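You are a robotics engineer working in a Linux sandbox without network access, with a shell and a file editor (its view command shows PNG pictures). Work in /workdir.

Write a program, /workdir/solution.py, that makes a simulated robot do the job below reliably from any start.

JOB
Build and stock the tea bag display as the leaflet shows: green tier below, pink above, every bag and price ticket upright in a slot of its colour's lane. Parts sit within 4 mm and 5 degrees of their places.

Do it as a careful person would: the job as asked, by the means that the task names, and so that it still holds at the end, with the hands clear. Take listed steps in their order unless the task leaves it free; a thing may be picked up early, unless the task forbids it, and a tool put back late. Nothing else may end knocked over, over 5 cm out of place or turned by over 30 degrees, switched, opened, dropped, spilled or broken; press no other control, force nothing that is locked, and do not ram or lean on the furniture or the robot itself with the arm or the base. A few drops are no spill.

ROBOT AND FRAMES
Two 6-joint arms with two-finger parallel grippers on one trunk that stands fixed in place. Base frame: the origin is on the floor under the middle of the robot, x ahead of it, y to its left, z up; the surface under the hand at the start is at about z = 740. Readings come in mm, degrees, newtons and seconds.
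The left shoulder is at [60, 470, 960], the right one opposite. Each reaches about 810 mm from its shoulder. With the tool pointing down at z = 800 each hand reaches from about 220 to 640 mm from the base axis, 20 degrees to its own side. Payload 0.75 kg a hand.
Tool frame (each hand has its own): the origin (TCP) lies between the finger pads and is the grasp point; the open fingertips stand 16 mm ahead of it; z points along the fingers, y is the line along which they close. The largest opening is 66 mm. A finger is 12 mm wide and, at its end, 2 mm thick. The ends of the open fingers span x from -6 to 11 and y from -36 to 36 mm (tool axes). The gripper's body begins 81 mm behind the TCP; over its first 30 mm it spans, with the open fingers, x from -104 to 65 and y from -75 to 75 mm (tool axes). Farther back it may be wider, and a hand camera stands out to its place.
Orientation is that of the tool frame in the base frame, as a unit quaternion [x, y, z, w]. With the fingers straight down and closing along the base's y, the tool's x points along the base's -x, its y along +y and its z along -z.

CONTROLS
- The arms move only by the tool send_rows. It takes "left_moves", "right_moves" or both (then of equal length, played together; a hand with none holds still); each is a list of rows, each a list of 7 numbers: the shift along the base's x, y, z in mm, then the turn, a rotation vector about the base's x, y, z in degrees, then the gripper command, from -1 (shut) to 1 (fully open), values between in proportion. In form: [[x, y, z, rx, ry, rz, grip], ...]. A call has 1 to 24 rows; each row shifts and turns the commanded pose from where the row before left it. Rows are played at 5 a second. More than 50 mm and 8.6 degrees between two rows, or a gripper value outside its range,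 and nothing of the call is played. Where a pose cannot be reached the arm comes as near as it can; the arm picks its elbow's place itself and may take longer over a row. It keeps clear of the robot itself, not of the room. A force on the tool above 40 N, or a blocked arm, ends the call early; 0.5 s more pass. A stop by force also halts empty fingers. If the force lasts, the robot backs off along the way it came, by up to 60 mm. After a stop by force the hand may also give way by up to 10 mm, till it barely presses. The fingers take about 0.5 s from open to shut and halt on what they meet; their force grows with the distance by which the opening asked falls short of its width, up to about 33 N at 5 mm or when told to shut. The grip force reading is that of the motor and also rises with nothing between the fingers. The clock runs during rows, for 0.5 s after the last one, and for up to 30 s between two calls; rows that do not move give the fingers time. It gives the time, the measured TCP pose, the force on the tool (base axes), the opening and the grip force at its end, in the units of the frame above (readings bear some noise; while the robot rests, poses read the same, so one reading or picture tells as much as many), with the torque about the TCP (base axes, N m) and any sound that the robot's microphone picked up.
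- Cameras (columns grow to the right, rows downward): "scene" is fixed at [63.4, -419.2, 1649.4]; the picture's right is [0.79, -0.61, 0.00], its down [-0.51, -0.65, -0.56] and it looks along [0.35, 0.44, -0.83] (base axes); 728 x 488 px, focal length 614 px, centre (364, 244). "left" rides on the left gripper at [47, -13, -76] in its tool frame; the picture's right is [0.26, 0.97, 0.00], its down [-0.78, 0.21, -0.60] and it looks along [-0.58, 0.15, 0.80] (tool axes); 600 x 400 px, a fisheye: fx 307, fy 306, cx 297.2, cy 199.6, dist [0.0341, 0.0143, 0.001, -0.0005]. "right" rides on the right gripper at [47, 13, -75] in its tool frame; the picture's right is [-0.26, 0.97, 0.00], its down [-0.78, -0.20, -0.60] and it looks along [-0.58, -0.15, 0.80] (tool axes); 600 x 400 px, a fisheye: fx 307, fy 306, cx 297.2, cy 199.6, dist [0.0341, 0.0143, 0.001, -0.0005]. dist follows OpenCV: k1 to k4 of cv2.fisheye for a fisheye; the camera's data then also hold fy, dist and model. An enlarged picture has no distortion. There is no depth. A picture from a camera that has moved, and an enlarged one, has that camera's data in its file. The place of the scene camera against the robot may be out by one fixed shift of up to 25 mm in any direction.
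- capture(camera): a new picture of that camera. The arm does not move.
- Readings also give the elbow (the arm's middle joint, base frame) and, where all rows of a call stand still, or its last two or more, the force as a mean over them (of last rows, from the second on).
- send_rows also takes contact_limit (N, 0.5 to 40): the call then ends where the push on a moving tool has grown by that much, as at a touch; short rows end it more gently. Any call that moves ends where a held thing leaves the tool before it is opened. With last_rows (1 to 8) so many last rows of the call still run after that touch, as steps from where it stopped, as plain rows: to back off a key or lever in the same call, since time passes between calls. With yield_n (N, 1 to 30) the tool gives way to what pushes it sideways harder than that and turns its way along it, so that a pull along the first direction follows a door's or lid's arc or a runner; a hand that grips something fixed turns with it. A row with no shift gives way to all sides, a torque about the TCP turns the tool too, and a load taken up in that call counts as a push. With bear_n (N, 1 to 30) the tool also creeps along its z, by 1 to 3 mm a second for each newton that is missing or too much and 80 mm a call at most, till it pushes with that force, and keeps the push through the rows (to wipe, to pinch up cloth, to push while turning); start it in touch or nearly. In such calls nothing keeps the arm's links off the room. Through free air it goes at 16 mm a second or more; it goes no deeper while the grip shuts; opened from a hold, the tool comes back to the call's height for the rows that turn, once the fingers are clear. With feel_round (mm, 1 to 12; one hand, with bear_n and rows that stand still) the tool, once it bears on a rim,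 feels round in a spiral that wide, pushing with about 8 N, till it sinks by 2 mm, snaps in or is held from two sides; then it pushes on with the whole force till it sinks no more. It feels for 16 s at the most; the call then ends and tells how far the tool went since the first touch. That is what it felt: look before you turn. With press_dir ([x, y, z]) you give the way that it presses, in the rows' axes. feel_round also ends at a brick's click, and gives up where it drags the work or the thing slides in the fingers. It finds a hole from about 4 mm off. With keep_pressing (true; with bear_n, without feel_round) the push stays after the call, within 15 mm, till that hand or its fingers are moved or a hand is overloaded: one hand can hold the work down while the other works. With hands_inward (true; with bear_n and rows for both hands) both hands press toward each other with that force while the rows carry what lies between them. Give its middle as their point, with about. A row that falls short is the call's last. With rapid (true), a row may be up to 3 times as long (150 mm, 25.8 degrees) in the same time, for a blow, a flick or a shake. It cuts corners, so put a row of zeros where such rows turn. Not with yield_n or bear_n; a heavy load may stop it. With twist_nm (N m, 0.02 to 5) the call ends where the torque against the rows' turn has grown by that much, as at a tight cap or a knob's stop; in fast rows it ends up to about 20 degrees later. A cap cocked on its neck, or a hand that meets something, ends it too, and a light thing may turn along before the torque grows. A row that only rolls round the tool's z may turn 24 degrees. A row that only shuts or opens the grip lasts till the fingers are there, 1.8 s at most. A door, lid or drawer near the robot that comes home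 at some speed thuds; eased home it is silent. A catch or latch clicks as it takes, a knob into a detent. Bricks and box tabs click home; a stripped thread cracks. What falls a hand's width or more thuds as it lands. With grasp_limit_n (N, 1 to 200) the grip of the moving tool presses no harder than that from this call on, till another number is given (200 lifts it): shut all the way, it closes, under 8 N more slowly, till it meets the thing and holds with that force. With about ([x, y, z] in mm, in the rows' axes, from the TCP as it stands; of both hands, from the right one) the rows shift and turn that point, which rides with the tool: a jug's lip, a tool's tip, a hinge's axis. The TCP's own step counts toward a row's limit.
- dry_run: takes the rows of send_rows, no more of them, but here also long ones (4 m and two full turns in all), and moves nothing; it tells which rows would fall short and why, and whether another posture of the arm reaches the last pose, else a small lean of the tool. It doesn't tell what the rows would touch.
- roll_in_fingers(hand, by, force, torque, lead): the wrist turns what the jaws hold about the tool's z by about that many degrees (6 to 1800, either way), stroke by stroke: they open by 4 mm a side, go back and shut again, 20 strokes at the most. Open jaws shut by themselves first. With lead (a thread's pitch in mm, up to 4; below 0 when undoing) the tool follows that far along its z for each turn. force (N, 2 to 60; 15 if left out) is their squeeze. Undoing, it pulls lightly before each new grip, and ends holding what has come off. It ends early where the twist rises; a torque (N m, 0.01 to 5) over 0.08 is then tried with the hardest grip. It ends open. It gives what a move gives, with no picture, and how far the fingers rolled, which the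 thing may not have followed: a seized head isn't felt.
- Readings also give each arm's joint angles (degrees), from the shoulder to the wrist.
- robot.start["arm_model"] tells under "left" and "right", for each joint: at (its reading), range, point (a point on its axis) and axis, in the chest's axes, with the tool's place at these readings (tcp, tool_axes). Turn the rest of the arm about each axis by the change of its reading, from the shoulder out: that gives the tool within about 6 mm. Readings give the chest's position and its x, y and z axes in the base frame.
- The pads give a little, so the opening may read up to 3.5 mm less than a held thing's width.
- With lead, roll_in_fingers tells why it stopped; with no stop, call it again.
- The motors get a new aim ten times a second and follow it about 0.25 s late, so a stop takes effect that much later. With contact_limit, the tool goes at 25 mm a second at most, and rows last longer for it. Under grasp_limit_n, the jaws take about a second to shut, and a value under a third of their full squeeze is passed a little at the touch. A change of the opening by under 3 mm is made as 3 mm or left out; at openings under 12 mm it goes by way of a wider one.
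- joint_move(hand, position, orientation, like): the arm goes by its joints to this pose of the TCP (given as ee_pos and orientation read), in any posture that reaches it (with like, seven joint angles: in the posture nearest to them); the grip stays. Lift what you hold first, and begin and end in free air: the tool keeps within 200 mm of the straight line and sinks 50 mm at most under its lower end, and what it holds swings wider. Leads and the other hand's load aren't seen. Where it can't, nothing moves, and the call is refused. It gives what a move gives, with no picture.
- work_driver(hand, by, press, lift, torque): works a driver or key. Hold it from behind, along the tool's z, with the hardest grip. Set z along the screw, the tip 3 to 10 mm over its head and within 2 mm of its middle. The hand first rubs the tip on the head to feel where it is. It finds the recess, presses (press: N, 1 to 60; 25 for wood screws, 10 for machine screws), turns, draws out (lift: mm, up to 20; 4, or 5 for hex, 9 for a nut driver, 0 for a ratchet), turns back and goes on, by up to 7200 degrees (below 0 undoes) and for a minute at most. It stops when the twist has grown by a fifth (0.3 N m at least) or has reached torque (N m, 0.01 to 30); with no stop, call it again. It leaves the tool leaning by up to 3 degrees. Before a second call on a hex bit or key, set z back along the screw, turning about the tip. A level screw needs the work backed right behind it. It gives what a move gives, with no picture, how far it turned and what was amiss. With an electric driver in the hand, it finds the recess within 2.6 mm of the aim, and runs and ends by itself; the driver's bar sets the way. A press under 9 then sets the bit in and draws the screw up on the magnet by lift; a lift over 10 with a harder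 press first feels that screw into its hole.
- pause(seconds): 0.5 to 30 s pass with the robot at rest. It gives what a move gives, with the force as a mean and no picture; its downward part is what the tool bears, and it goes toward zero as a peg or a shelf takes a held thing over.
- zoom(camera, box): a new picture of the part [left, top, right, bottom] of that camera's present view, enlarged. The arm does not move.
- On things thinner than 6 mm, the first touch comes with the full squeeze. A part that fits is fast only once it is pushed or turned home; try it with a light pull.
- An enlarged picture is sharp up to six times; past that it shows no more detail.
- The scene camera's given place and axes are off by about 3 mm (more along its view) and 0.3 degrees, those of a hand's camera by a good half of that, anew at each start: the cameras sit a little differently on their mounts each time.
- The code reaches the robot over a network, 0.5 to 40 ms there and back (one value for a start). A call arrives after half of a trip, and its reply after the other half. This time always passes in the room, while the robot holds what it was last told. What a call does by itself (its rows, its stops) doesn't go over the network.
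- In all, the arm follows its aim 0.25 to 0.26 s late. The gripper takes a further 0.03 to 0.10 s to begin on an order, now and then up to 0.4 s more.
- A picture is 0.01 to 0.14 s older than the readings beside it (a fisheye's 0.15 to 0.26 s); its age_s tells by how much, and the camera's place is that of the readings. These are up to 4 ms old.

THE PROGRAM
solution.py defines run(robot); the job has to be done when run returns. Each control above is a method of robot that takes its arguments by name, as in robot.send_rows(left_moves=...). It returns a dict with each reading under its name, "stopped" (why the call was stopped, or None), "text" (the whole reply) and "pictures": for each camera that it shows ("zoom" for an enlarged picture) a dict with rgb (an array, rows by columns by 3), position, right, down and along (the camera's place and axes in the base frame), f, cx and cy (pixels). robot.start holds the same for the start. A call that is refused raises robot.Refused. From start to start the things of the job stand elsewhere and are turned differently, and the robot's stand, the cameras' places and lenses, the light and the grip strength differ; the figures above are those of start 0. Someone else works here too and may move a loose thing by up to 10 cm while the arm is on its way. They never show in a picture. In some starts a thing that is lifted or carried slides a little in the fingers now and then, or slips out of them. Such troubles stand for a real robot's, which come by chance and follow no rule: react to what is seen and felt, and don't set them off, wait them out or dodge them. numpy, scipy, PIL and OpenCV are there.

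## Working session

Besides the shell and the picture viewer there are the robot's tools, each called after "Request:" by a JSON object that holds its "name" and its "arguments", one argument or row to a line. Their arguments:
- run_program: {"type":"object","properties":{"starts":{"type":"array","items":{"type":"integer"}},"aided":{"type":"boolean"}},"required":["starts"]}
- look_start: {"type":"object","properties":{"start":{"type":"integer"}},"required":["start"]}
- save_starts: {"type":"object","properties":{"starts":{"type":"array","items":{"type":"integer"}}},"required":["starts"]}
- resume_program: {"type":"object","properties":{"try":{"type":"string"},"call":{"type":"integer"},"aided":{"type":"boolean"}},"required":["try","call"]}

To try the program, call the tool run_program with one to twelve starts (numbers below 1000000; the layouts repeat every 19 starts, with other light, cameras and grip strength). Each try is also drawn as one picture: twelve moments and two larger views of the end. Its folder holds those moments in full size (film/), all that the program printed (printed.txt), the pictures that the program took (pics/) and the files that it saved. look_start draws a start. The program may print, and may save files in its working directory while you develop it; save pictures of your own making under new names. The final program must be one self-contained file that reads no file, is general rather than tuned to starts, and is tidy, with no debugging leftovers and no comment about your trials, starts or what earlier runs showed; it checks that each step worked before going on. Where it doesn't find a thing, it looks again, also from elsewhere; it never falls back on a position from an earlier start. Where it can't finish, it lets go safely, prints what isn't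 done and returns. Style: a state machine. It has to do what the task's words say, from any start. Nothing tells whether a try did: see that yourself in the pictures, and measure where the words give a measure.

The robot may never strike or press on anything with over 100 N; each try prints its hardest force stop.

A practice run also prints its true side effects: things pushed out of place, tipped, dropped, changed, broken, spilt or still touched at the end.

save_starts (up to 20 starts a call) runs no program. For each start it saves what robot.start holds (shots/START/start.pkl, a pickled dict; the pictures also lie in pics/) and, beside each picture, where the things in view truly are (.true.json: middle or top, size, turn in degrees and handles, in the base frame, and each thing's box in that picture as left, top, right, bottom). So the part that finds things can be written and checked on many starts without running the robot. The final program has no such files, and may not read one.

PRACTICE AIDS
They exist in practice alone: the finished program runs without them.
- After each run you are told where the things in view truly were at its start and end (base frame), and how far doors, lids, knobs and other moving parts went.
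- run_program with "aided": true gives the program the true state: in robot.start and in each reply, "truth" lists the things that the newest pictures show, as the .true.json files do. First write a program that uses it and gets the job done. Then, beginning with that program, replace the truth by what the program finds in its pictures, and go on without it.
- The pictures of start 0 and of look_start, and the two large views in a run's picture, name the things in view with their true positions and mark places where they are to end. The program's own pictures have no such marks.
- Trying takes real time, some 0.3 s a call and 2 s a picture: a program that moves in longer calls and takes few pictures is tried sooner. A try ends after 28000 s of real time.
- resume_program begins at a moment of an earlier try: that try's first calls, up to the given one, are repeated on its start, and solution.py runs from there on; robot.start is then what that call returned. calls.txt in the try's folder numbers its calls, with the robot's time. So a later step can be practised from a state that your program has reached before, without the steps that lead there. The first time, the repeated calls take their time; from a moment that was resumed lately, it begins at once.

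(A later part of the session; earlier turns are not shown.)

```bash
cd /workdir && cat src/c_parts.py src/d_arm.py
```

```text
# ---------------------------------------------------------------- the things (x to the back, y to the left)

TABLE_Z = 740.0
LANES = {"red": 83.0, "yellow": 0.0, "blue": -83.0}
TAGS = tuple(LANES)
SOCKETS = [(x, y) for y in (145.0, -145.0) for x in (50.0, -50.0)]
STOREY = 139.0
ON_TABLE = np.array([1, 1, 0, 0, 0, 0.4])


@dataclass(frozen=True)
class Kind:
    """How one kind of part is handled. Its faces are pinched, along its own x."""

    name: str
    grip_height: float
    thickness: float
    opening: float
    squeeze: float
    rise: float
    offsets: tuple = (0,)
    spins: tuple = (0,)


BAG = Kind("tea bag", 100, 8, 28, 14, 32)
POST = Kind("post", 125, 20, 38, 20, 38, spins=tuple(range(0, 360, 20)))
TICKET = Kind("price ticket", 49, 2.5, 18, 12, 28)
TIER = Kind("tier", 44, 30, 43, 200, 32, offsets=(0, 11, -11, 72, -72, 83, -83))


class Thing(Body):
    """A part, or a holder of parts. Its hull is what the hands and their loads keep clear of."""

    def __init__(self, name, shape, hull, marks=(), kind=None, colour=None):
        super().__init__(name, shape, np.eye(4))
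        self.hull, self.marks, self.kind, self.colour = hull, list(marks), kind, colour
        self.seats, self.seat, self.checked, self.found = [], None, False, False

    def __str__(self):
        return self.name if self.colour is None else f"{self.colour} {self.name}"

    def family(self):
        return [self] + [t for seat in self.seats if seat.part for t in seat.part.family()]

    def sit_on(self, seat):
        if self.seat is not None:
            self.seat.part = None
        self.seat, self.checked = seat, False
        if seat is not None:
            seat.part = self

    def add_seat(self, kind, place, depth, colour=None):
        self.seats.append(Seat(self, kind, pose(place), depth, colour))


@dataclass(eq=False)
class Seat:
    """A place for one part: on a holder, or on the table."""

    holder: Thing
    kind: Kind
    place: np.ndarray
    depth: float
    colour: str = None
    part: Thing = None

    def world(self):
        return self.place if self.holder is None else self.holder.world() @ self.place

    def suits(self, part):
        return part.kind is self.kind and part.colour == self.colour

    def filled(self):
        return self.part is not None and self.suits(self.part) and self.part.checked


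def block(half_x, half_y, top):
    return Shape().box((-half_x, half_x), (-half_y, half_y), (0, top), "hidden", False).done()


def make_tier(colour):
    shape = Shape()
    for x, y in SOCKETS:
        shape.cylinder(x, y, 15.55, (17.9 if colour == "green" else 0, 40), colour)
        if colour == "green":
            shape.cylinder(x, y, 14.5, (0, 17.9), "black", False)
    for side in (1, -1):
        shape.box((side * 52, side * 63.95), (-131.9, 131.9), (15.3, 28.5), colour)
        shape.box((-40, 40), (side * 130, side * 149.9), (14.8, 28.9), colour)
    shape.box((-53, 53), (-131, 131), (18, 22), colour, False)
    for lane, y in LANES.items():
        shape.box((-9.4, 9.4), (y - 29.9, y + 29.9), (22.2, 41.9), lane)
        for side in (1, -1):
            shape.box((side * 12, side * 38), (y - 40, y + 40), (22, 42), colour, False)
        if colour == "pink":
            shape.box((-64.1, -53), (y - 29.3, y + 29.3), (28.5, 39.8), colour)
        else:
            shape.box((-64.4, -63), (y - 31, y + 31), (15, 28.8), "hidden", False)
    marks = [(0, y + along, 42, (lane,), 2) for lane, y in LANES.items() for along in (-18, 0, 18)]
    marks += [(x, y, 30, (colour,), 1) for x in (-57, -25, 25, 57) for y in (-140, -83, 0, 83, 140)]
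    tier = Thing("tier", shape.done(), block(65.5, 160.5, 43), marks, TIER, colour)
    for x in (25, -25):
        for lane, y in LANES.items():
            tier.add_seat(BAG, (x, y, 22), 20, lane)
    if colour == "green":
        for x, y in SOCKETS:
            tier.add_seat(POST, (x, y, 22), 18)
        tier.add_seat(TIER, (0, 0, STOREY), 18, "pink")
    else:
        for lane, y in LANES.items():
            tier.add_seat(TICKET, (-58.5, y, 29), 11, lane)
    return tier


def part_shape(kind, colour):
    if kind is BAG:
        shape = Shape().box((-3.9, 3.9), (-20.7, 20.7), (78.3, 103.5), colour)
        shape.box((-1, 1), (-35, 35), (0, 100), "white", False)
        return shape.box((-6, 6), (-30, 30), (0, 65), "white", False).done()
    if kind is POST:
        return Shape().cylinder(0, 0, 10.05, (3, 132), colour).done()
    return Shape().box((-1.15, 1.15), (-24.6, 24.6), (0, 50), colour).done()


def make_part(kind):
    if kind is BAG:
        hull = Shape().box((-8, 8), (-36, 36), (0, 80), "hidden").box((-4, 4), (-36, 36), (80, 107), "hidden").done()
    elif kind is POST:
        hull = Shape().cylinder(0, 0, 10, (0, 135), "hidden").done()
    else:
        hull = block(1.5, 25, 50)
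    return Thing(kind.name, part_shape(kind, "white"), hull, kind=kind)


def part_marks(kind, x, y, z):
    """What a part that stands at (x, y, z) on a holder looks like, whatever its colour."""
    if kind is BAG:
        return [(x, y + side, z + 100, TAGS, 1) for side in (-12, 12)]
    if kind is POST:
        return [(x, y, z + height, ("white",), 1) for height in (45, 90, 130)]
    return [(x, y + side, z + height, TAGS, 0.5) for side in (-18, 0, 18) for height in (30, 47)]


def make_caddy():
    shape = Shape().box((-135.7, 135.7), (-46.3, 46.3), (0, 1), "white")
    places = (np.arange(6) - 2.5) * 46
    for x in places:
        shape.box((x - 13, x + 13), (-40.3, 40.3), (1, 23.6), "white")
    marks = [(x, y, 12, ("white",), 0.25) for x in places for y in (-36, 36)]
    caddy = Thing("caddy", shape.done(), block(136, 46, 26), marks)
    for x in places:
        caddy.add_seat(BAG, (x, 0, 6), 20)
    return caddy


def make_post_stand():
    shape = Shape().box((-45, 45), (-45, 45), (0, 8), "brown", False)
    places = [(x, y) for x in (-24, 24) for y in (-24, 24)]
    for x, y in places:
        shape.cylinder(x, y, 16, (0, 32), "brown", False)
    marks = [(x, y, 10, ("brown",), 0.4) for x in (-42, 0, 42) for y in (-42, 0, 42)]
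    marks += [(x, y, 138, ("white",), -0.5) for x, y in ((-55, 0), (55, 0), (0, 55), (0, -55), (0, 0))]
    stand = Thing("post stand", shape.done(), block(45, 45, 32), marks)
    for x, y in places:
        stand.add_seat(POST, (x, y, 8), 24)
    return stand


def make_ticket_stand():
    shape = Shape().box((-58, 58), (-32, 32), (0, 6), "brown", False)
    places = (-44, 0, 44)
    for x in places:
        shape.box((x - 5, x + 5), (-29, 29), (0, 19), "brown", False)
    marks = [(x, y, 30, ("brown",), 0.5) for x in places for y in (-38, 38)]
    stand = Thing("ticket stand", shape.done(), block(58, 32, 20), marks)
    for x in places:
        stand.add_seat(TICKET, (x, 0, 8), 12)
    return stand


def make_leaflet():
    """The room taken by the leaflet, which leans back from its foot."""
    hull = Shape()
    for low in range(0, 320, 40):
        hull.box((low * 0.2, 140), (-225, 225), (low, low + 40), "hidden", False)
    return Thing("leaflet", None, hull.done())


# ---------------------------------------------------------------- the arms

class Trouble(Exception):
    """Something did not go as planned."""


def spin(axis, degrees):
    c, s = np.cos(np.radians(degrees)), np.sin(np.radians(degrees))
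    if axis == "y":
        return np.array([[c, 0, s], [0, 1, 0], [-s, 0, c]])
    return np.array([[c, -s, 0], [s, c, 0], [0, 0, 1]])


class Linkage:
    """An arm's kinematics. Joints: swing, shoulder, elbow, forearm, wrist, roll.

    `errors` are those of the six joints' zeros, the shoulder's place and the three lengths.
    """

    USED = [0, 1, 3, 4, 5, 6]

    def __init__(self, start, side):
        model = start["arm_model"][side]
        points, at = np.array(model["point"])[self.USED], np.array(model["at"])[self.USED]
        self.limits = np.array(model["range"])[self.USED]
        self.sign = float(np.sign(model["axis"][0][2]))
        self.shoulder = points[1] + start["chest position"]
        upper = points[2] - points[1]
        self.lengths = np.array([norm(upper), norm(points[4] - points[2]), norm(model["tcp"] - points[4])])
        outward = upper @ spin("z", self.sign * at[0])[:, 0]
        self.kink = np.degrees(np.arctan2(outward, upper[2])) - at[1]
        self.errors = np.zeros(12)

    def chain(self, joints):
        """Shoulder, elbow, wrist and TCP; the tool's pose; the joints' axes."""
        q, lengths = joints + self.errors[:6], self.lengths + self.errors[9:]
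        base = spin("z", self.sign * q[0])
        fore = base @ spin("y", q[1] + q[2]) @ spin("z", self.sign * q[3])
        tool = fore @ spin("y", q[4]) @ spin("z", self.sign * q[5])
        links = np.array([base @ spin("y", q[1] + self.kink)[:, 2], fore[:, 2], tool[:, 2]]) * lengths[:, None]
        points = np.cumsum(np.vstack([self.shoulder + self.errors[6:9], links]), 0)
        axes = np.array([self.sign * UP, base[:, 1], base[:, 1], self.sign * fore[:, 2], fore[:, 1],
                         self.sign * tool[:, 2]])
        return points, pose(points[3], tool), axes

    def forward(self, joints):
        return self.chain(joints)[1]

    def solve(self, tool):
        """Joint angles with the elbow up and the wrist bent downward, or None if out of reach."""
        upper, fore, last = self.lengths + self.errors[9:]
        wrist = tool[:3, 3] - tool[:3, 2] * last - self.shoulder - self.errors[6:9]
        bend = (wrist @ wrist - upper ** 2 - fore ** 2) / (2 * upper * fore)
        if abs(bend) >= 1:
            return None
        bend = np.arccos(bend)
        swing = np.degrees(np.arctan2(wrist[1], wrist[0]))
        lean = np.degrees(np.arccos(wrist[2] / norm(wrist)) - np.arctan2(fore * np.sin(bend), upper + fore * np.cos(bend)))
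        rest = (spin("z", swing) @ spin("y", lean + np.degrees(bend))).T @ tool[:3, :3]
        forearm, roll = np.degrees([np.arctan2(rest[1, 2], rest[0, 2]), np.arctan2(rest[2, 1], -rest[2, 0])])
        return np.array([self.sign * swing, lean - self.kink, np.degrees(bend) + self.kink, self.sign * forearm,
                         np.degrees(np.arccos(np.clip(rest[2, 2], -1, 1))), self.sign * roll]) - self.errors[:6]

    def slack(self, joints):
        """Degrees to the nearest joint limit or singular posture."""
        if joints is None:
            return -np.inf
        return min((joints - self.limits[:, 0]).min(), (self.limits[:, 1] - joints).min(),
                   (joints[2] - self.kink - 14) / 2, (joints[4] - 15) / 3, (100 - abs(joints[3])) / 3)


class Arm(Body):
    """One arm with its hand and camera. The errors of its linkage are learnt from every picture."""

    unknowns = 12
    ERROR_SPREAD = [1.5, 0.6, 0.6, 3.5, 2.0, 3.5, 4, 2, 1.5, 2, 2, 1]
    HAND_SPREAD = np.array([0.4, 0.4, 0.5, 0.13, 0.13, 0.13])
    PLAY = np.array([0.33, 0.72, 0.52, 0.12, 0.14, 0.35])

    def __init__(self, robot, side, belief):
        self.robot, self.side, self.belief = robot, side, belief
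        self.nominal, self.link = Linkage(robot.start, side), Linkage(robot.start, side)
        self.outward = -self.link.sign
        reading = self.reading(robot.start)
        self.joints, self.opening = self.nominal.solve(reading), robot.start[f"{side}_opening"]
        super().__init__(f"{side} arm", None, reading)
        picture = robot.start["pictures"][side]
        self.gains, self.mount = white_balance(picture["rgb"]), inverse(reading) @ camera_pose(picture)
        belief.add(self, self.ERROR_SPREAD)
        self.hand = belief.add(Body(f"{side} hand", None, np.eye(4), self), self.HAND_SPREAD)
        self.camera = belief.add(Body(f"{side} camera", None, self.mount, self.hand), [1.3] * 3 + [0.17] * 3)
        self.command, self.synced, self.grip = reading, False, 1.0
        self.sides, self.extra_lag = np.ones(6), np.zeros((2, 6))
        self.load = None

    def state(self):
        return self.link.errors

    def set_state(self, state, step):
        self.link.errors = state + step
        self.pose = self.link.forward(self.joints)

    def own_twists(self):
        points, _, axes = self.link.chain(self.joints)
        axes, links = np.radians(axes), np.diff(points, axis=0)
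        shifts = np.vstack([np.eye(3), links / np.linalg.norm(links, axis=1)[:, None]])
        return np.block([[np.cross(points[[0, 0, 1, 2, 2, 2]], axes), axes], [shifts, np.zeros((6, 3))]]).T

    def reading(self, reply):
        return pose(reply[f"{self.side}_ee_pos"], Rotation.from_quat(reply[f"{self.side}_orientation"]).as_matrix())

    def tool(self):
        return self.hand.world()

    def joints_for(self, tool):
        return self.link.solve(tool @ inverse(self.hand.pose))

    def view(self):
        picture = self.robot.capture(camera=self.side)["pictures"][self.side]
        self._stand_at(camera_pose(picture) @ inverse(self.mount))
        return View(picture, self.gains, self.camera, np.eye(4))

    def _stand_at(self, reading):
        before, joints = self.pose, self.nominal.solve(reading)
        self.joints = self.joints if joints is None else joints
        self.pose = self.link.forward(self.joints)
        step = gap(before, self.pose)
        keep = np.exp(-(norm(step[:3]) + 3 * norm(step[3:])) / 120)
        self.hand.pose = pose(self.hand.pose[:3, 3] * keep, from_rotvec(rotvec(self.hand.pose[:3, :3]) * keep))
        self.belief.fade(self.hand, keep)
        self.belief.loosen(self.hand, self.HAND_SPREAD * np.sqrt(1 - keep ** 2))

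    def _take(self, reply):
        self._stand_at(self.reading(reply))
        self.opening, self.stopped = reply[f"{self.side}_opening"], reply["stopped"]
        if self.stopped:
            self.synced = False
            self.command = self.nominal.forward(self.joints + self._lag(self.joints, self.sides * 0))

    def _lag(self, joints, sides):
        """How far a joint's command has to lead it, against friction and weight."""
        levers = np.linalg.norm(self.nominal.chain(joints)[0][1:3, :2] - self.nominal.shoulder[:2], axis=1)
        sag = np.array([0, 0.7 * levers[1] / 450, 0.6 * (levers[1] - levers[0]) / 290, 0, 0, 0])
        return self.PLAY * sides - sag + np.where(sides > 0, *self.extra_lag) * np.abs(sides)

    def _send(self, rows, **options):
        self._take(self.robot.send_rows(**{f"{self.side}_moves": [list(map(float, r)) for r in rows]}, **options))

    def jump(self, joints):
        """A move through free air that also tells the robot's command exactly."""
        sides = np.where(joints == self.joints, self.sides, np.sign(joints - self.joints))
        command = self.nominal.forward(joints + self._lag(joints, sides))
        like = np.insert(joints, 2, 0.0)
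        self.command, self.synced, self.sides = command, True, sides
        self._take(self.robot.joint_move(hand=self.side, position=command[:3, 3].tolist(), like=like.tolist(),
                                         orientation=Rotation.from_matrix(command[:3, :3]).as_quat().tolist()))

    def line(self, start, goal):
        """Joint angles along the straight line between two tool poses, or None if out of reach."""
        step = gap(start, goal)
        count = int(max(norm(step[:3]) / 12, norm(step[3:]) / 4)) + 2
        path = [self.joints_for(moved(start, step * t)) for t in np.linspace(0, 1, count)]
        if min(self.link.slack(q) for q in path[1:]) < 0.6 or path[0] is None:
            return None
        return np.array(path) if np.abs(np.diff(path, axis=0)).max() < 30 else None

    def _timed(self, path, pace):
        """Joint angles for the rows of one stretch: slow at both ends, at most `pace` mm a row."""
        tools = [self.nominal.forward(q) for q in path]
        steps = np.array([gap(a, b) for a, b in zip(tools, tools[1:])])
        lengths = np.max([np.linalg.norm(steps[:, :3], axis=1), 6 * np.linalg.norm(steps[:, 3:], axis=1),
                          3 * np.abs(np.diff(path, axis=0)).max(1)], axis=0)
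        along = np.r_[0, np.cumsum(lengths + 1e-9)]
        for count in itertools.count(1):
            rank = np.arange(count)
            sizes = np.minimum(np.minimum(5 * 2.0 ** rank, 3 * 2.0 ** rank[::-1]), pace)
            if sizes.sum() >= along[-1]:
                marks = np.cumsum(sizes) / sizes.sum() * along[-1]
                return np.column_stack([np.interp(marks, along, column) for column in path.T])

    def follow(self, stretches, pace=36, free=True):
        """Moves along joint paths, leading each joint by its lag. False if the robot stopped it."""
        targets = np.vstack([self.joints] + [self._timed(path, pace) for path in stretches])
        commands, held, moving = [], self.nominal.solve(self.command), np.zeros(6, bool)
        for before, target in zip(targets, targets[1:]):
            going = np.abs(target - before) > 0.012
            sides = np.where(going, np.sign(target - before), self.sides)
            if not commands and (sides != self.sides).any():
                commands.append(np.where(going, before + self._lag(before, sides), held))
            self.sides, moving = sides, moving | going
            commands.append(np.where(moving, target + self._lag(target, sides), held))
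        rows = []
        for joints in commands:
            command = self.nominal.forward(np.clip(joints, *self.link.limits.T))
            step = gap(self.command, command)
            count = int(max(norm(step[:3]) / 49, norm(step[3:]) / 8.5)) + 1
            rows += [[*step / count, self.grip]] * count
            self.command = command
        rows.append([0] * 6 + [self.grip])
        for part in np.array_split(rows, (len(rows) + 23) // 24):
            self._send(part)
            if self.stopped:
                return False
        if free:
            lead = np.clip(targets[-1] - self.joints, -0.4, 0.4) * moving
            self.extra_lag[(self.sides < 0) * 1, np.arange(6)] += lead
            self.extra_lag = np.clip(self.extra_lag, -0.8, 0.8)
        return True

    def move(self, goal, pace=12, free=True):
        """Takes the tool straight to a pose."""
        path = self.line(self.tool(), goal)
        if path is None:
            raise Trouble(f"the {self.name} cannot reach")
        return self.follow([path], pace, free)

    def miss(self, goal, point):
        """How far a point (tool axes) is from where the goal pose would put it."""
        return apply(self.tool(), point) - apply(goal, point)

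    def settle(self, goal, point=(0, 0, 0), within=0.6, pace=12):
        """Moves to a pose through free air and corrects until the point is in place."""
        for _ in range(4):
            if norm(self.miss(goal, point)) < within and norm(gap(self.tool(), goal)[3:]) < within:
                return
            if not self.move(goal, pace):
                raise Trouble(f"the {self.name} was stopped: {self.stopped}")

    def set_opening(self, opening):
        grip = opening / 33 - 1
        if abs(grip - self.grip) > 0.01:
            self.grip = grip
            self._send([[0] * 6 + [grip]])

    def shut(self, squeeze):
        self.grip = -1.0
        self._send([[0] * 6 + [-1]] * 3, grasp_limit_n=squeeze)
```

```bash
cd /workdir && cat src/e_plan.py src/f_sight.py src/g_job.py
```

```text
# ---------------------------------------------------------------- keeping clear

def skin(low, high, spacing):
    """Points all over the surface of a box."""
    axes = [np.linspace(a, b, int(np.ceil((b - a) / spacing)) + 1) for a, b in zip(low, high)]
    grid = np.stack(np.meshgrid(*axes, indexing="ij"), -1).reshape(-1, 3)
    return grid[(np.isclose(grid, low) | np.isclose(grid, high)).any(1)]


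HAND_BODY = np.vstack([skin((-20, -75, -105), (20, 75, -81), 19), skin((20, -26, -100), (65, 26, -75), 18),
                       skin((-104, -28, -145), (-20, 28, -105), 20)])


def hand_points(opening):
    """Points on the gripper, in tool axes."""
    fingers = []
    for z in (16, 8, 0, -10, -20, -32, -44, -56, -68):
        grown = min((16 - z) / 71, 1)
        for x in np.linspace(-6 - 24 * grown, 11 + 19 * grown, 2 + int(3 * grown)):
            fingers += [(x, side * (opening / 2 + y), z) for side in (1, -1) for y in (0, 2 + 26 * grown)]
    return np.vstack([fingers, HAND_BODY])


def hull_points(thing):
    hull = thing.hull
    if len(hull.cylinders):
        radius, angles = hull.cylinders[0, 2], np.arange(8) * np.pi / 4
        return np.array([(radius * np.cos(a), radius * np.sin(a), z)
                         for a in angles for z in np.linspace(hull.low[2], hull.high[2], 10)])
    return np.vstack([skin(low, high, 15) for low, high in zip(hull.lows, hull.highs)])


def distances(things, points, radii, cap=30.0):
    """From each ball to the table or the nearest hull, up to a cap."""
    nearest = np.minimum(points[:, 2] - TABLE_Z - radii, cap)
    for thing in things:
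        hull, world = thing.hull, thing.world()
        half = np.abs(world[:3, :3]) @ (hull.high - hull.low) / 2 + cap
        off = np.abs(points - apply(world, hull.middle))
        near = np.flatnonzero((off - half).max(1) < radii)
        if len(near):
            local = apply(inverse(world), points[near])[:, None]
            out = np.maximum(hull.lows - local, local - hull.highs)
            if len(hull.cylinders):
                out[..., 0] = np.linalg.norm(local[..., :2], axis=-1) - hull.cylinders[:, 2]
                out[..., 1] = -np.inf
            apart = np.linalg.norm(np.maximum(out, 0), axis=-1) + np.minimum(out.max(-1), 0)
            nearest[near] = np.minimum(nearest[near], apart.min(1) - radii[near])
    return nearest


def clearances(arm, postures, points, things):
    """For each posture, how near the forearm and the points (tool axes) come to anything."""
    along = np.array([[0, 0.6, 0.4, 0], [0, 0.4, 0.6, 0], [0, 0.2, 0.8, 0], [0, 0, 1, 0], [0, 0, 0.7, 0.3]])
    radii = np.r_[30, 30, 38, 42, 38, np.zeros(len(points))]
    chains = [arm.link.chain(q) for q in postures]
    balls = np.concatenate([np.vstack([along @ joints, apply(tool, points)]) for joints, tool, _ in chains])
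    return distances(things, balls, np.tile(radii, len(chains))).reshape(len(chains), -1).min(1)


def sweep(start, goal):
    return np.linspace(start, goal, int(np.abs((goal - start) * (6, 6, 4, 2, 2, 2)).max() / 9) + 2)


def find_route(arm, goal, points, things, margin=8.0):
    """Stretches of joint angles that take the tool to the goal pose, clear of all things."""
    ends = [arm.tool(), goal]
    postures = [arm.joints, arm.joints_for(goal)]
    if arm.link.slack(postures[1]) < 0.6:
        raise Trouble(f"the {arm.name} cannot reach")
    needs = np.minimum(clearances(arm, postures, points, things) - 1.0, margin)
    exits = []
    for end, posture in zip(ends, postures):
        home = unit((arm.link.shoulder - end[:3, 3]) * (1, 1, 0))
        asides = [np.zeros(3)] + [way * far for way in (home, np.array([-1.0, 0, 0])) for far in (50, 110)]
        asides += [np.array([0, side * 70.0, 0]) for side in (1, -1)]
        paths = [arm.line(end, shifted(end, aside + UP * up)) for aside in asides for up in (0, 40, 80, 120, 170)]
        exits.append([np.array([posture])] + [p for p in paths[1:] if p is not None])

    @functools.cache
    def exit_clear(end, index):
        return index == 0 or clearances(arm, exits[end][index], points, things).min() >= needs[end]

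    def length(a, b):
        return norm((b - a) * (6, 5, 3, 1, 1, 1))

    def total(pair):
        out, back = exits[0][pair[0]], exits[1][pair[1]]
        return length(out[0], out[-1]) + length(out[-1], back[-1]) + length(back[-1], back[0]) + 40 * np.count_nonzero(pair)

    straight = arm.line(*ends)
    if straight is not None and norm(gap(*ends)[:3]) < 150:
        if clearances(arm, straight, points, things).min() >= needs.min():
            return [straight]
    for first, last in sorted(itertools.product(*(range(len(e)) for e in exits)), key=total):
        if exit_clear(0, first) and exit_clear(1, last):
            across = sweep(exits[0][first][-1], exits[1][last][-1])
            need = np.minimum(np.minimum(needs[0] + np.arange(len(across)) + 99 * first,
                                         needs[1] + np.arange(len(across))[::-1] + 99 * last), margin)
            if all((clearances(arm, across[part], points, things) >= need[part]).all()
                   for part in (slice(None, None, 5), slice(None))):
                return [s for s in (exits[0][first], across, exits[1][last][::-1]) if len(s) > 1]
    raise Trouble(f"the {arm.name} finds no free way")


# ---------------------------------------------------------------- choosing a grip

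@dataclass(frozen=True)
class Grip:
    """A pinch of a part's faces, with the wrist tilted to the arm's own side in their plane."""

    tilt: float
    camera_above: bool
    offset: float

    def in_part(self, kind, arm):
        down = turn("z", arm.outward * (90 if self.camera_above else -90)) @ np.diag([-1.0, 1, -1])
        return pose((0, self.offset, kind.grip_height), turn("x", -arm.outward * self.tilt) @ down)

    def cost(self):
        view = ((self.tilt - 22) / 22) ** 2 if self.camera_above else 3 + (self.tilt / 25) ** 2
        return view + (max(self.tilt - 35, 0) / 7) ** 2 + abs(self.offset) / 12


def grips_for(kind):
    return [Grip(tilt, above, offset) for offset in kind.offsets for above in (True, False)
            for tilt in (0, 8, 15, 22, 28, 34, 40, 45, 50) if kind is not TIER or tilt <= 45]


def grip_costs(arm, kind, place, things=None):
    """For each grip: how ill it suits a part at this place, and the part's best spin."""
    grips = grips_for(kind)
    costs = np.full((len(grips), len(kind.spins)), np.inf)
    points = hand_points(kind.opening)
    for i, grip in enumerate(grips):
        found = []
        for j, degrees in enumerate(kind.spins):
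            tool = place @ pose(rot=spin("z", degrees)) @ grip.in_part(kind, arm)
            postures = [arm.link.solve(t) for t in (tool, shifted(tool, UP * kind.rise))]
            slack = min(arm.link.slack(q) for q in postures)
            if slack > 1.2:
                found.append((6 / slack + (postures[0][3] / 60) ** 2 + (postures[0][5] / 200) ** 2, j, postures))
        for cost, j, postures in sorted(found, key=lambda f: f[0])[:None if things else 1]:
            if cost < costs[i].min():
                room = clearances(arm, postures, points, things).min() if things else 30.0
                costs[i, j] = cost + 8 / room if room > 2 else np.inf
    return costs.min(1), np.array(kind.spins)[costs.argmin(1)]


# ---------------------------------------------------------------- keeping track of the things

def agrees(tally, share=0.6, least=8):
    return tally[0] >= max(least, share * tally[1])


def disagrees(tally):
    return tally[1] >= 24 and tally[0] < 0.4 * tally[1]


class Table:
    """Everything on the table, and what the hands' cameras have shown of it."""

    IN_SEAT = np.array([0.5, 0.3, 0.1, 0.15, 0.3, 0.4])

    def __init__(self):
        self.belief = Belief()
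        self.green, self.pink = make_tier("green"), make_tier("pink")
        self.stores = [make_caddy(), make_caddy(), make_post_stand(), make_ticket_stand()]
        self.holders = [self.green, self.pink] + self.stores
        self.leaflet = make_leaflet()
        self.parts = []
        for holder in self.holders:
            self.belief.add(holder, ON_TABLE)
        for seat in (seat for store in self.stores for seat in store.seats):
            part = self.belief.add(make_part(seat.kind), self.IN_SEAT)
            part.pose, part.parent = seat.place, seat.holder
            part.sit_on(seat)
            self.parts.append(part)

    def things(self, without=()):
        return [t for t in self.holders + self.parts + [self.leaflet] if t.found and t not in without]

    def missing(self):
        return [holder for holder in self.holders if not holder.found]

    def targets(self, view):
        eye = view.pose()[:3, 3]
        return [t for t in self.things() if t.shape is not None and len(t.shape.rims)
                and norm(apply(t.world(), t.shape.middle) - eye) < 560 and view.may_show(t)]

    def look(self, arm):
        """Takes a picture and corrects the belief by it; what has moved is left out of the fit."""
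        self.view = view = arm.view()
        belief, targets = self.belief, self.targets(view)
        fixed = [t for t in targets if t.parent is None]
        for holder in fixed:
            belief.loosen(holder, ON_TABLE * 0.08)
        doubt = min([norm(belief.doubt(t, arm.camera, t.place())) for t in fixed], default=0)
        guess = belief.swing(view, targets, min(doubt / 2, 9)) if doubt > 4 else None
        reaches = (10, 6, 3, 1.5) if doubt > 4 else (3.5, 1.5)
        before = belief.snapshot()
        tallies = belief.fit([view], targets, reaches, guess)
        if any(disagrees(tally) for tally in tallies.values()):
            belief.restore(before)
            trusted = [t for t in targets if not disagrees(tallies[t])]
            tallies.update(belief.fit([view], trusted, reaches, guess))
        self.tallies = collections.defaultdict(lambda: np.zeros(2, int), tallies)
        return self.tallies

    def refit(self, thing, spread, pivot=None, reaches=(8, 5, 3, 1.5)):
        """Lets one thing move in the last picture. True if it then lies on its edges."""
        before = self.belief.snapshot()
        self.belief.loosen(thing, spread, pivot)
        tallies = self.belief.fit([self.view], thing.family(), reaches)
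        if not agrees(sum(tallies.values())):
            self.belief.restore(before)
            return False
        self.tallies.update(tallies)
        return True

    def locate(self, holder):
        """Searches the last picture for a holder that stands on the table."""
        view, family = self.view, holder.family()
        marks = holder.marks + [mark for seat in holder.seats if seat.part
                                for mark in part_marks(seat.kind, *seat.place[:3, 3])]
        x, y = view.on_level(view.centre, TABLE_Z)[:2]
        for score, place in candidates([view], marks, (x - 260, x + 260, y - 300, y + 300), np.arange(-60, 61, 4), 3):
            if score < 0.65 or distances(self.things(family), place[None, :3, 3] + UP * 20, np.zeros(1))[0] < 15:
                continue
            before = self.belief.snapshot()
            self.belief.put(holder, place, None, ON_TABLE * 25)
            for thing in family:
                thing.found = True
                if thing.kind in (BAG, TICKET) and not thing.checked:
                    self.read_colour(thing)
            tallies = self.belief.fit([view], self.targets(view), (12, 8, 4, 2))
            own = [tallies.get(t, np.zeros(2)) for t in family if len(t.shape.rims)]
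            if agrees(sum(own), 0.7, 50) and all(agrees(tally, 0.4, 5) for tally in own):
                self.tallies.update(tallies)
                return True
            self.belief.restore(before)
            for thing in family:
                thing.found = False
        return False

    def read_colour(self, part):
        spots = skin((-6, -14, part.kind.grip_height - 6), (6, 14, part.kind.grip_height + 2), 3)
        pixels = self.view.project(apply(part.world(), spots))
        part.colour = max(TAGS, key=lambda colour: self.view.share_at(pixels, MATERIALS.index(colour)).sum())
        part.shape = part_shape(part.kind, part.colour)


# ---------------------------------------------------------------- the job

@dataclass(eq=False)
class Task:
    """One part's way to one seat. The spins turn a round part's frame at either end."""

    arm: Arm
    part: Thing
    seat: Seat
    grip: Grip
    spins: tuple
    cost: float


class Costs:
    """What the grips cost at each place, worked out when first asked for."""

    RELAY = 9.0

    def __init__(self, table, arms):
        self.table, self.arms = table, arms

    @functools.cache
    def at(self, arm, spot, careful, part):
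        if not careful:
            return grip_costs(arm, spot.kind, spot.world())
        without = [part] + ([spot.part] if isinstance(spot, Seat) else [])
        return grip_costs(arm, spot.kind, spot.world(), self.table.things(without))

    def direct(self, part, seat, careful=(True, True), source=None, arms=None):
        tasks = []
        for arm in arms or self.arms:
            ends = [self.at(arm, spot, care, part if care else None) for spot, care in zip((source or part, seat), careful)]
            grips = grips_for(part.kind)
            total = ends[0][0] + ends[1][0] + [grip.cost() for grip in grips]
            i = int(total.argmin())
            tasks.append(Task(arm, part, seat, grips[i], (ends[0][1][i], ends[1][1][i]), total[i]))
        return min(tasks, key=lambda task: task.cost)

    def route(self, part, seat, careful=(True, True)):
        """The cost of the best way and its first leg: direct, or by a free seat that both hands reach."""
        task = self.direct(part, seat, careful)
        best = (task.cost, task)
        for relay in seat.holder.seats if task.cost > self.RELAY else ():
            if relay.kind is seat.kind and relay.part is None and relay is not seat:
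                first = self.direct(part, relay, careful)
                cost = first.cost + self.RELAY + self.direct(part, seat, careful[1:] * 2, relay).cost
                best = min(best, (cost, first), key=lambda way: way[0])
        return best


class Job:
    """The state machine. Each state does one step, checks it and returns the next state."""

    OVERVIEWS = [(420, 130), (440, 330), (440, 500), (340, 230), (500, 420), (350, 420)]
    HOVER = 10.0

    def __init__(self, robot):
        self.table = Table()
        self.belief = self.table.belief
        self.arms = [Arm(robot, side, self.belief) for side in HANDS]
        self.away = set()
        self.task = self.waiting = self.second_leg = None
        self.front = self.back = None

    def run(self):
        state = self.survey
        while state is not None:
            state = state()

    # ------------------------------------------------------------ moving about

    def rest_pose(self, arm):
        return pose((270, arm.outward * 500, 1080)) @ Grip(22, True, 0).in_part(TIER, arm)

    def travel(self, arm, goal):
        """Takes the tool, with its load, to a pose; the other arm makes room first."""
        for other in self.away - {arm}:
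            self.rest(other)
        self.away.add(arm)
        if not arm.synced:
            arm.jump(arm.joints)
        points, load = hand_points(arm.opening), arm.load.family() if arm.load else []
        if load:
            points = np.vstack([points, apply(arm.load.pose, hull_points(arm.load))])
        if not arm.follow(find_route(arm, goal, points, self.table.things(load)), 30 if load else 42):
            raise Trouble(f"the {arm.name} was stopped: {arm.stopped}")

    def rest(self, arm):
        self.travel(arm, self.rest_pose(arm))
        self.away.remove(arm)

    def overview(self, arm, x, y):
        self.travel(arm, pose((x, arm.outward * y, 1000)) @ Grip(32, True, 0).in_part(TIER, arm))
        self.table.look(arm)
        for holder in self.table.missing():
            self.table.locate(holder)

    # ------------------------------------------------------------ states: what to do

    def survey(self):
        table = self.table
        for arm in self.arms:
            arm.jump(arm.joints_for(self.rest_pose(arm)))
        for spots in (self.OVERVIEWS[:3], self.OVERVIEWS[3:]):
            for arm in self.arms:
                for spot in spots:
                    self.overview(arm, *spot)
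            if not table.missing():
                table.leaflet.pose, table.leaflet.found = pose(table.green.place() + (88, 0, 0)), True
                return self.choose
        raise Trouble("not found: " + ", ".join(map(str, table.missing())))

    def stages(self):
        """The seats to fill, step by step as on the leaflet."""
        green, pink = self.table.green, self.table.pink
        steps = [(green, BAG), (green, POST), (green, TIER), (pink, BAG), (pink, TICKET)]
        return [[seat for seat in tier.seats if seat.kind is kind] for tier, kind in steps]

    def choose(self):
        if self.front is None:
            self.lay_out()
        if not self.front.filled() or self.waiting:
            return self.choose_swap
        for seats in self.stages():
            if not all(seat.filled() for seat in seats):
                self.task = self.next_task([seat for seat in seats if not seat.filled()])
                return self.approach
        return self.finish

    def lay_out(self):
        """The display is built where the pink tier lies, in reach of both arms; that one waits behind."""
        table = self.table
        x, y = table.pink.place()[:2]

        def free_place(x, wanted):
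            outline = hull_points(table.green)
            outline = outline[outline[:, 2] > 10]
            for y in sorted(np.arange(-150, 151, 3) + table.pink.place()[1], key=lambda y: abs(y - wanted)):
                points = outline + (x, y, TABLE_Z + 20) - UP * 10
                if distances([t for store in table.stores for t in store.family()], points, np.zeros(len(points))).min() > 13:
                    return flat_pose(x, y, TABLE_Z, 0)
            raise Trouble("no room for the tiers")

        self.front = Seat(None, TIER, free_place(x, 0), 0, "green")
        self.back = Seat(None, TIER, free_place(x + 146, 0), 0, "pink")

    def choose_swap(self):
        table, costs = self.table, Costs(self.table, self.arms)
        if self.front.filled():
            self.task, self.waiting = self.waiting, None
            return self.carry
        if self.waiting:
            self.rest(self.waiting.arm)
            free = [arm for arm in self.arms if arm is not self.waiting.arm]
            self.task = costs.direct(table.green, self.front, arms=free)
        else:
            ways = [(costs.direct(table.pink, self.back, (True, False), arms=[one]),
                     costs.direct(table.green, self.front, (True, False), arms=[other]))
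                    for one, other in (self.arms, self.arms[::-1])]
            self.task = self.waiting = min(ways, key=lambda way: way[0].cost + way[1].cost)[0]
        return self.approach

    def next_task(self, seats):
        costs, kind = Costs(self.table, self.arms), seats[0].kind
        if self.second_leg:
            (part, seat), self.second_leg = self.second_leg, None
            return costs.direct(part, seat)
        for seat in seats:
            if seat.part is not None and seat.suits(seat.part):
                return costs.direct(seat.part, seat)
        every = [seat for stage in self.stages() for seat in stage]
        later = [seat for seat in every if seat.kind is kind and not seat.filled()]
        parts = [p for p in self.table.parts + [self.table.pink] if p.kind is kind and not (p.seat in every and p.seat.filled())]
        table = np.array([[min(costs.route(part, seat, (seat in seats, False))[0], 1e3) if seat.suits(part) else 1e6
                           for seat in later] for part in parts])
        pairs = [(parts[i], later[j]) for i, j in zip(*linear_sum_assignment(table)) if later[j] in seats]
        ways = [(*costs.route(part, seat), seat) for part, seat in pairs if seat.part is None]

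        def urgency(way):
            cost, task, seat = way
            return np.isfinite(cost), task.seat is not seat, seat.place[0, 3], task.grip.tilt > 34, task.arm in self.away, cost

        cost, task, seat = max(ways, key=urgency)
        if task.seat is not seat:
            self.second_leg = (task.part, seat)
        return task

    # ------------------------------------------------------------ states: one part's way

    def grasp_pose(self):
        task = self.task
        return task.part.world() @ pose(rot=spin("z", task.spins[0])) @ task.grip.in_part(task.part.kind, task.arm)

    def seated_pose(self, above=0.0):
        """The tool's pose that holds the part so far above its seat."""
        task = self.task
        return shifted(task.seat.world() @ pose(rot=spin("z", task.spins[1])) @ inverse(task.part.pose), UP * above)

    def approach(self):
        arm, part = self.task.arm, self.task.part
        if not np.isfinite(self.task.cost):
            raise Trouble(f"the {part} or its place is out of reach")
        arm.set_opening(part.kind.opening)
        self.travel(arm, shifted(self.grasp_pose(), UP * part.kind.rise))
        self.table.look(arm)
        return self.grasp

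    def grasp(self):
        arm, part = self.task.arm, self.task.part
        kind = part.kind
        arm.settle(shifted(self.grasp_pose(), UP * kind.rise), within=1.5)
        arm.settle(self.grasp_pose(), within=1.0)
        arm.shut(kind.squeeze)
        if not kind.thickness - 4.5 < arm.opening < kind.thickness + 2:
            raise Trouble(f"the fingers missed the {part}")
        ideal = self.task.grip.in_part(kind, arm)
        off = inverse(ideal) @ inverse(self.grasp_pose() @ inverse(ideal)) @ arm.tool()
        slip = np.r_[off[:3, 3], rotvec(off[:3, :3])] * (1, 0, 1, 0, 1, 0)
        held = ideal @ pose(slip[:3], from_rotvec(slip[3:]))
        self.source = part.seat
        self.belief.put(part, inverse(held), arm.hand, (0.2, 0.8, 0.8, 0.6, 0.3, 0.3), ideal[:3, 3])
        part.sit_on(None)
        arm.load = part
        return self.lift

    def lift(self):
        arm, part = self.task.arm, self.task.part
        if not arm.move(shifted(arm.tool(), UP * part.kind.rise), 10):
            raise Trouble(f"the {part} did not come up")
        self.table.look(arm)
        return self.choose if self.task is self.waiting else self.carry

    def carry(self):
        self.travel(self.task.arm, self.seated_pose(self.task.seat.depth + self.HOVER))
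        return self.align

    def align(self):
        arm, part, seat = self.task.arm, self.task.part, self.task.seat
        for _ in range(3):
            self.table.look(arm)
            goal = self.seated_pose(seat.depth + self.HOVER / 2)
            off = norm(arm.miss(goal, part.pose[:3, 3])[:2])
            arm.settle(goal, part.pose[:3, 3])
            if off < 3:
                break
        return self.insert

    def insert(self):
        arm, part, seat = self.task.arm, self.task.part, self.task.seat
        for above in (seat.depth - 7, -0.7) if seat.depth else (-0.7,):
            arm.move(self.seated_pose(above), 5, free=False)
            if arm.miss(self.seated_pose(above), (0, 0, 0))[2] > 4:
                raise Trouble(f"the {part} did not go in")
        return self.release

    def release(self):
        arm, part, seat = self.task.arm, self.task.part, self.task.seat
        arm.set_opening(part.kind.opening)
        arm.load = None
        part.sit_on(seat)
        spread = ON_TABLE * 3 if seat.holder is None else (0.5, 0.5, 0.5, 0.3, 0.3, 0.5)
        self.belief.put(part, seat.place, seat.holder, spread if part.kind is TIER else (1, 0.7, 1, 0.7, 1.5, 1.5))
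        arm.move(shifted(arm.tool(), UP * part.kind.rise), 12)
        return self.verify

    def verify(self):
        arm, part, seat = self.task.arm, self.task.part, self.task.seat
        self.table.look(arm)
        part.checked = True
        return self.choose

    def finish(self):
        for arm in list(self.away):
            self.rest(arm)


def run(robot):
    Job(robot).run()
```

```bash
cd /workdir && cat dbg.py mock.py dev.py mont.py; ls runs/008_start0 runs/008_start0/pics; cat shots/0/pics/*scene.true.json | head -c 1500
```

```text
# ---- dev instrumentation
import pickle,traceback,time,os
np.set_printoptions(suppress=True,linewidth=220,precision=1)
LOG=open('log.txt','w'); DUMP=dict(looks=[],moves=[]); CUR={'n':0}
def say(*a): print(*a,file=LOG,flush=True)
def six(a): return np.r_[a[:3,3],rotvec(a[:3,:3])]
def draw(tb,name):
    view=tb.view; im=np.clip(view.image*min(200/view.light,1.6),0,255).astype(np.uint8)
    for t in tb.targets(view):
        e=Edges(view,t,tb.belief.solids())
        if not len(e.points): continue
        e.search(1.5)
        for p,w,d in zip(e.predicted(),e.weight,e.misses()):
            c=(0,255,0) if w and abs(d)<max(1.5,.6*e.scale) else (255,255,0) if w else (0,255,255)
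            cv2.circle(im,tuple(np.rint(p*16).astype(int)),12,c,-1,cv2.LINE_AA,4)
    cv2.putText(im,name,(4,14),0,.5,(255,255,255)); cv2.imwrite(f'L{name.split()[0]}.jpg',im[...,::-1],[1,88])
_look=Table.look
def look(s,arm,*a,**k):
    job=CUR['job']; before={b:b.world() for b in s.belief.bodies}; t0=time.process_time(); snap=s.belief.snapshot(); names=[str(b) if isinstance(b,Thing) else b.name for b in s.belief.bodies]
    r=_look(s,arm,*a,**k); n=len(DUMP['looks']); tk=job.task
    idx=lambda sn:([(st,None if p is None else s.belief.bodies.index(p)) for st,p in sn[0]],sn[1].astype(np.float32))
    DUMP['looks'].append(dict(call=CUR['n'],side=arm.side,state=CUR['state'],joints=[x.joints for x in job.arms],before=idx(snap),after=idx(s.belief.snapshot()),names=names,found=[b.found for b in s.belief.bodies],mount=arm.mount,gains=arm.gains,opening=arm.opening,part=tk and s.belief.bodies.index(tk.part)))
    txt=f'   look {n} c{CUR["n"]} {time.process_time()-t0:.1f}s hand {gap(before[arm.hand],arm.hand.world())} all {sum(r.values(),np.zeros(2,int))}'
    bad=[f'{t}{v}' for t,v in r.items() if v[1]>=12 and v[0]<.6*v[1]]
    if tk and CUR['state'] not in('survey',):
        p=tk.part; top=(0,0,p.kind.grip_height)
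        txt+=f' part {r[p]} '+(f'inhand {six(inverse(pose(top))@tk.grip.in_part(p.kind,arm)@p.pose@pose(top))} sd {s.belief.doubt(p,arm.hand,p.place())}' if arm.load else f'seat {six(inverse(p.seat.world()@pose(top))@p.world()@pose(top)) if p.seat else six(p.world())}')
    say(txt,'BAD '+' '.join(bad) if bad else ''); draw(s,f'{n:03d} {CUR["state"]} {tk.part if tk else ""}')
    return r
Table.look=look
_loc=Table.locate
def loc(s,h):
    r=_loc(s,h)
    if r: say('   located',h,six(h.pose)[[0,1,5]],[f'{t.colour} {s.tallies[t]}' for t in h.family()]); draw(s,f'{len(DUMP["looks"])-1:03d} located')
    return r
Table.locate=loc
_follow=Arm.follow
def follow(s,st,*a,**k):
    q0=s.joints; r=_follow(s,st,*a,**k); goal=s.link.forward(st[-1][-1]); f=CUR['r'][s.side+'_ft_force']
    DUMP['moves'].append(dict(side=s.side,q0=q0,goal=st[-1][-1],q=s.joints,cmd=s.nominal.solve(s.command),sides=s.sides.copy(),free=k.get('free',a[1] if len(a)>1 else True),ok=r,load=s.load and s.load.name,f=f,path=np.vstack(st)))
    say(f'   move c{CUR["n"]} {s.side[0]} by {gap(s.link.forward(q0),goal)[:3]} off {gap(goal,s.pose)} f {np.array(f)} o {s.opening}',s.stopped or '')
    return r
Arm.follow=follow
class Spy:
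    def __init__(s,r): s._r=r; s.start=r.start; s.Refused=r.Refused
    def __getattr__(s,k):
        def call(**a):
            r=getattr(s._r,k)(**a); CUR['n']+=1
            if 'stopped' in r and 'left_ee_pos' in r:
                CUR['r']=r; extra=[l for l in r['text'].split('\n') if not l.startswith(('left','right','chest','time'))]
                if extra or r['stopped']: say('   REPLY',k,extra,r['stopped'])
            if r.get('truth'): DUMP.setdefault('truth',[]).append((CUR['n'],r['truth']))
            return r
        return call
def traced(name):
    f=getattr(Job,name)
    def g(s,*a,**k):
        CUR['state']=name
        if name=='approach':
            k_=s.task; say(f'TASK {k_.arm.side} {k_.part} from {k_.part.place()} to {k_.seat.world()[:3,3]} {k_.grip} cost {k_.cost:.1f} t={CUR["r"]["time_s"]}')
        elif name not in('choose',): say(' ',name,f'c{CUR["n"]}')
        r=f(s,*a,**k)
        if name=='grasp': say('   opening',s.task.arm.opening,CUR['r'][s.task.arm.side+'_grip_force'])
        return r
    g.__name__=name; setattr(Job,name,g)
for n_ in 'survey choose approach grasp lift carry align insert release verify finish recover'.split():
    if hasattr(Job,n_): traced(n_)
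def run(robot):
    job=CUR['job']=Job(Spy(robot)); t0=time.time()
    try: job.run()
    except Exception as e: say(traceback.format_exc()); print('EXC',CUR['state'],repr(e))
    for a in job.arms: say(a.side,np.array2string(a.link.errors,precision=2),six(inverse(a.mount)@a.camera.pose),np.array2string(a.extra_lag,precision=2))
    say('real',time.time()-t0,'cpu',time.process_time()); pickle.dump(DUMP,open('dump.pkl','wb'))
"""planner-only test: perfect robot, perfect sight"""
from dev import *
import time,traceback
exec(src())
class Bot:
    Refused=Exception
    def __init__(s,st):
        s.start=st; s.p={h:pose(st[h+'_ee_pos'],Rotation.from_quat(st[h+'_orientation']).as_matrix()) for h in HANDS}; s.o={h:66 for h in HANDS}; s.calls=0; s.rows=0
    def rep(s):
        s.calls+=1; r={'stopped':None}
        for h in HANDS: r[h+'_ee_pos']=s.p[h][:3,3]; r[h+'_orientation']=Rotation.from_matrix(s.p[h][:3,:3]).as_quat(); r[h+'_opening']=s.o[h]; r[h+'_ft_force']=np.zeros(3)
        return r
    def joint_move(s,hand,position,orientation,like): s.p[hand]=pose(position,Rotation.from_quat(orientation).as_matrix()); return s.rep()
    def send_rows(s,**k):
        for h in HANDS:
            rows=k.get(h+'_moves',[]); assert len(rows)<=24; s.rows+=len(rows)
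            for r in rows:
                assert norm(r[:3])<=50 and norm(r[3:6])<=8.6; s.p[h]=moved(s.p[h],np.array(r[:6])); s.o[h]=max((r[6]+1)*33,0) if r[6]>-1 else s.job.task.part.kind.thickness
        return s.rep()
Arm._lag=lambda s,q,sd:np.zeros(6)
def look(s,arm):
    s.looks+=1; s.tallies=collections.defaultdict(lambda:np.array([99,99])); return s.tallies
Table.look=look; Table.looks=0; Table.refit=lambda *a,**k:True
def setup(n,seed=0):
    st=pickle.load(open(f'shots/{n}/start.pkl','rb')); T=json.load(open(f'shots/{n}/pics/000_scene.true.json'))['things']; rng=np.random.default_rng(n+seed)
    bot=Bot(st); job=bot.job=Job(bot); t=job.table
    fp=lambda x:flat_pose(*x['centre'][:2],740,x['yaw']+90)
    t.green.pose,t.pink.pose=fp(T[0]),fp(T[1])
    for cad,bags in zip(t.stores,(T[2:8],T[8:14])):
        c=np.mean([b['centre'] for b in bags],0); cad.pose=flat_pose(c[0],c[1],740,bags[0]['yaw']+90)
        for seat,b in zip(cad.seats,sorted(bags,key=lambda b:b['centre'][0])): seat.part.colour=b['name'].split('-')[0]
    a,b=np.array(T[14]['centre']),np.array(T[15]['centre']); u=unit(b-a); c=(a+b)/2+np.cross(u,UP)*24
    t.stores[2].pose=flat_pose(c[0],c[1],740,np.degrees(np.arctan2(u[1],u[0])))
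    t.stores[3].pose=flat_pose(rng.uniform(400,600)+T[0]['centre'][0]-535,t.stores[0].place()[1]+135,740,rng.uniform(-35,35))
    for seat,c in zip(t.stores[3].seats,('blue','red','yellow')): seat.part.colour=c
    for x in t.holders+t.parts: x.found=True
    Table.locate=lambda s,h:True
    return bot,job
if __name__=='__main__':
  for n in map(int,sys.argv[1:]):
    bot,job=setup(n); t0=time.time(); log=[]; state=job.survey
    try:
        while state:
            if state==job.approach:
                k=job.task; log.append(f"{k.arm.side[0].upper()}{(k.part.colour or 'p')[0]}{'' if k.seat.suits(k.part) else '*'}:{k.grip.tilt}{'' if k.grip.camera_above else 'v'}{'o%d'%k.grip.offset if k.grip.offset else ''}({k.cost:.0f})")
            last=state; state=state()
    except Trouble as e: log.append(f'!!! {last.__name__} {e}')
    except Exception: traceback.print_exc()
    print(n,len(log),f'{time.time()-t0:.0f}s calls {bot.calls} rows {bot.rows}',job.front.place[:2,3].round(),' '.join(log),flush=True)
import json,pickle,glob,sys,numpy as np,cv2
from PIL import Image
def loadpic(f):
    f=f[:-4] if f.endswith('.png') else f
    p=json.load(open(f+'.json')); p={k:(np.array(v) if isinstance(v,list) else v) for k,v in p.items()}
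    p['rgb']=np.array(Image.open(f+'.png').convert('RGB')); return p
def save(im,f): Image.fromarray(np.clip(im,0,255).astype(np.uint8)).save(f)
def grid(ims,cols):
    h=max(i.shape[0] for i in ims); w=max(i.shape[1] for i in ims)
    M=np.zeros((h*((len(ims)+cols-1)//cols),w*cols,3),np.uint8)
    for j,i in enumerate(ims): M[h*(j//cols):h*(j//cols)+i.shape[0],w*(j%cols):w*(j%cols)+i.shape[1]]=i
    return M
import os
def src(*names):
    return '\n'.join(open(f).read() for f in sorted(glob.glob('/workdir/src/*.py')) if not names or os.path.basename(f)[0] in names)
def overlay(view,edges,k=1,crop=None):
    im=np.clip(view.image*min(200/view.light,1.6),0,255).astype(np.uint8)
    if k!=1: im=cv2.resize(im,None,fx=k,fy=k,interpolation=cv2.INTER_CUBIC)
    for e in edges:
        if e.view is not view: continue
        m=e.misses()
        for p,w,d in zip(e.predicted(),e.weight,m):
            c=(0,255,0) if w and abs(d)<1.5 else (255,255,0) if w else (0,255,255)
            cv2.circle(im,tuple(np.rint(((p+.5)*k-.5)*16).astype(int)),12,c,-1,cv2.LINE_AA,4)
    return im
import sys
from PIL import Image
def mont(files,out,cols=2,scale=1.0):
    ims=[Image.open(f).convert('RGB') for f in files]
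    if scale!=1: ims=[i.resize((int(i.width*scale),int(i.height*scale)),Image.LANCZOS) for i in ims]
    w=max(i.width for i in ims);h=max(i.height for i in ims)
    rows=(len(ims)+cols-1)//cols
    M=Image.new('RGB',(w*cols,h*rows))
    for j,im in enumerate(ims): M.paste(im,(w*(j%cols),h*(j//cols)))
    M.save(out)
if __name__=='__main__':
    mont(sys.argv[4:],sys.argv[1],int(sys.argv[2]),float(sys.argv[3]))
runs/008_start0:
L000.jpg
L001.jpg
L002.jpg
L003.jpg
L004.jpg
L005.jpg
L006.jpg
L007.jpg
L008.jpg
L009.jpg
L010.jpg
L011.jpg
calls.txt
dump.pkl
film
film.png
log.txt
pics
printed.txt
solution.py

runs/008_start0/pics:
000_left.json
000_left.png
000_right.json
000_right.png
000_scene.json
000_scene.png
005_left.json
005_left.png
007_left.json
007_left.png
010_left.json
010_left.png
014_right.json
014_right.png
016_right.json
016_right.png
019_right.json
019_right.png
023_left.json
023_left.png
025_left.json
025_left.png
028_left.json
028_left.png
032_right.json
032_right.png
034_right.json
034_right.png
037_right.json
037_right.png
{"time_s": 0.0, "things": [{"name": "green rack tier", "centre": [539.0, 53.0, 761.0], "size": [321.0, 131.0, 43.0], "yaw": -88.0, "tilt": 0, "foot_top_z": [740.0, 783.0], "box": [389, 150, 497, 291]}, {"name": "pink rack tier", "centre": [365.0, 39.0, 761.0], "size": [321.0, 131.0, 43.0], "yaw": -91.0, "tilt": 0, "foot_top_z": [740.0, 783.0], "box": [258, 184, 423, 343]}, {"name": "yellow-tagged tea bag", "centre": [355.0, 312.0, 799.0], "size": [72.0, 16.0, 107.0], "yaw": -90.0, "tilt": 0, "foot_top_z": [746.0, 853.0], "box": [229, 127, 258, 185]}, {"name": "red-tagged tea bag", "centre": [401.0, 312.0, 799.0], "size": [72.0, 16.0, 107.0], "yaw": -90.0, "tilt": 0, "foot_top_z": [746.0, 853.0], "box": [251, 116, 278, 173]}, {"name": "blue-tagged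 tea bag", "centre": [447.0, 312.0, 799.0], "size": [72.0, 16.0, 107.0], "yaw": -90.0, "tilt": 0, "foot_top_z": [746.0, 853.0], "box": [275, 120, 298, 162]}, {"name": "blue-tagged tea bag", "centre": [493.0, 312.0, 799.0], "size": [72.0, 16.0, 107.0], "yaw": -90.0, "tilt": 0, "foot_top_z": [746.0, 853.0], "box": [295, 98, 318, 151]}, {"name": "yellow-tagged tea bag", "centre": [539.0, 312.0, 799.0], "size": [72.0, 16.0, 107.0], "yaw": -90.0, "tilt": 0, "foot_top_z": [746.0, 853.0], "box": [312, 85, 336, 140]}, {"name": "red-tagged tea bag", "centre": [585.0, 312.0, 799.0], "size": [72.0, 16.0, 107.0], "yaw": -90.0, "tilt": 0, "foot_top_z": [746.0, 853.0], "box": [332, 75, 355, 124]}, {"name": "red-tagged tea bag", "centre": [310.0, -1
```

```bash
cd /workdir && python3 mont.py /tmp/m.png 3 0.8 runs/008_start0/L0{00,01,02,03,04,05,06,07,08,09,10,11}.jpg
```

```text
(no output)
```

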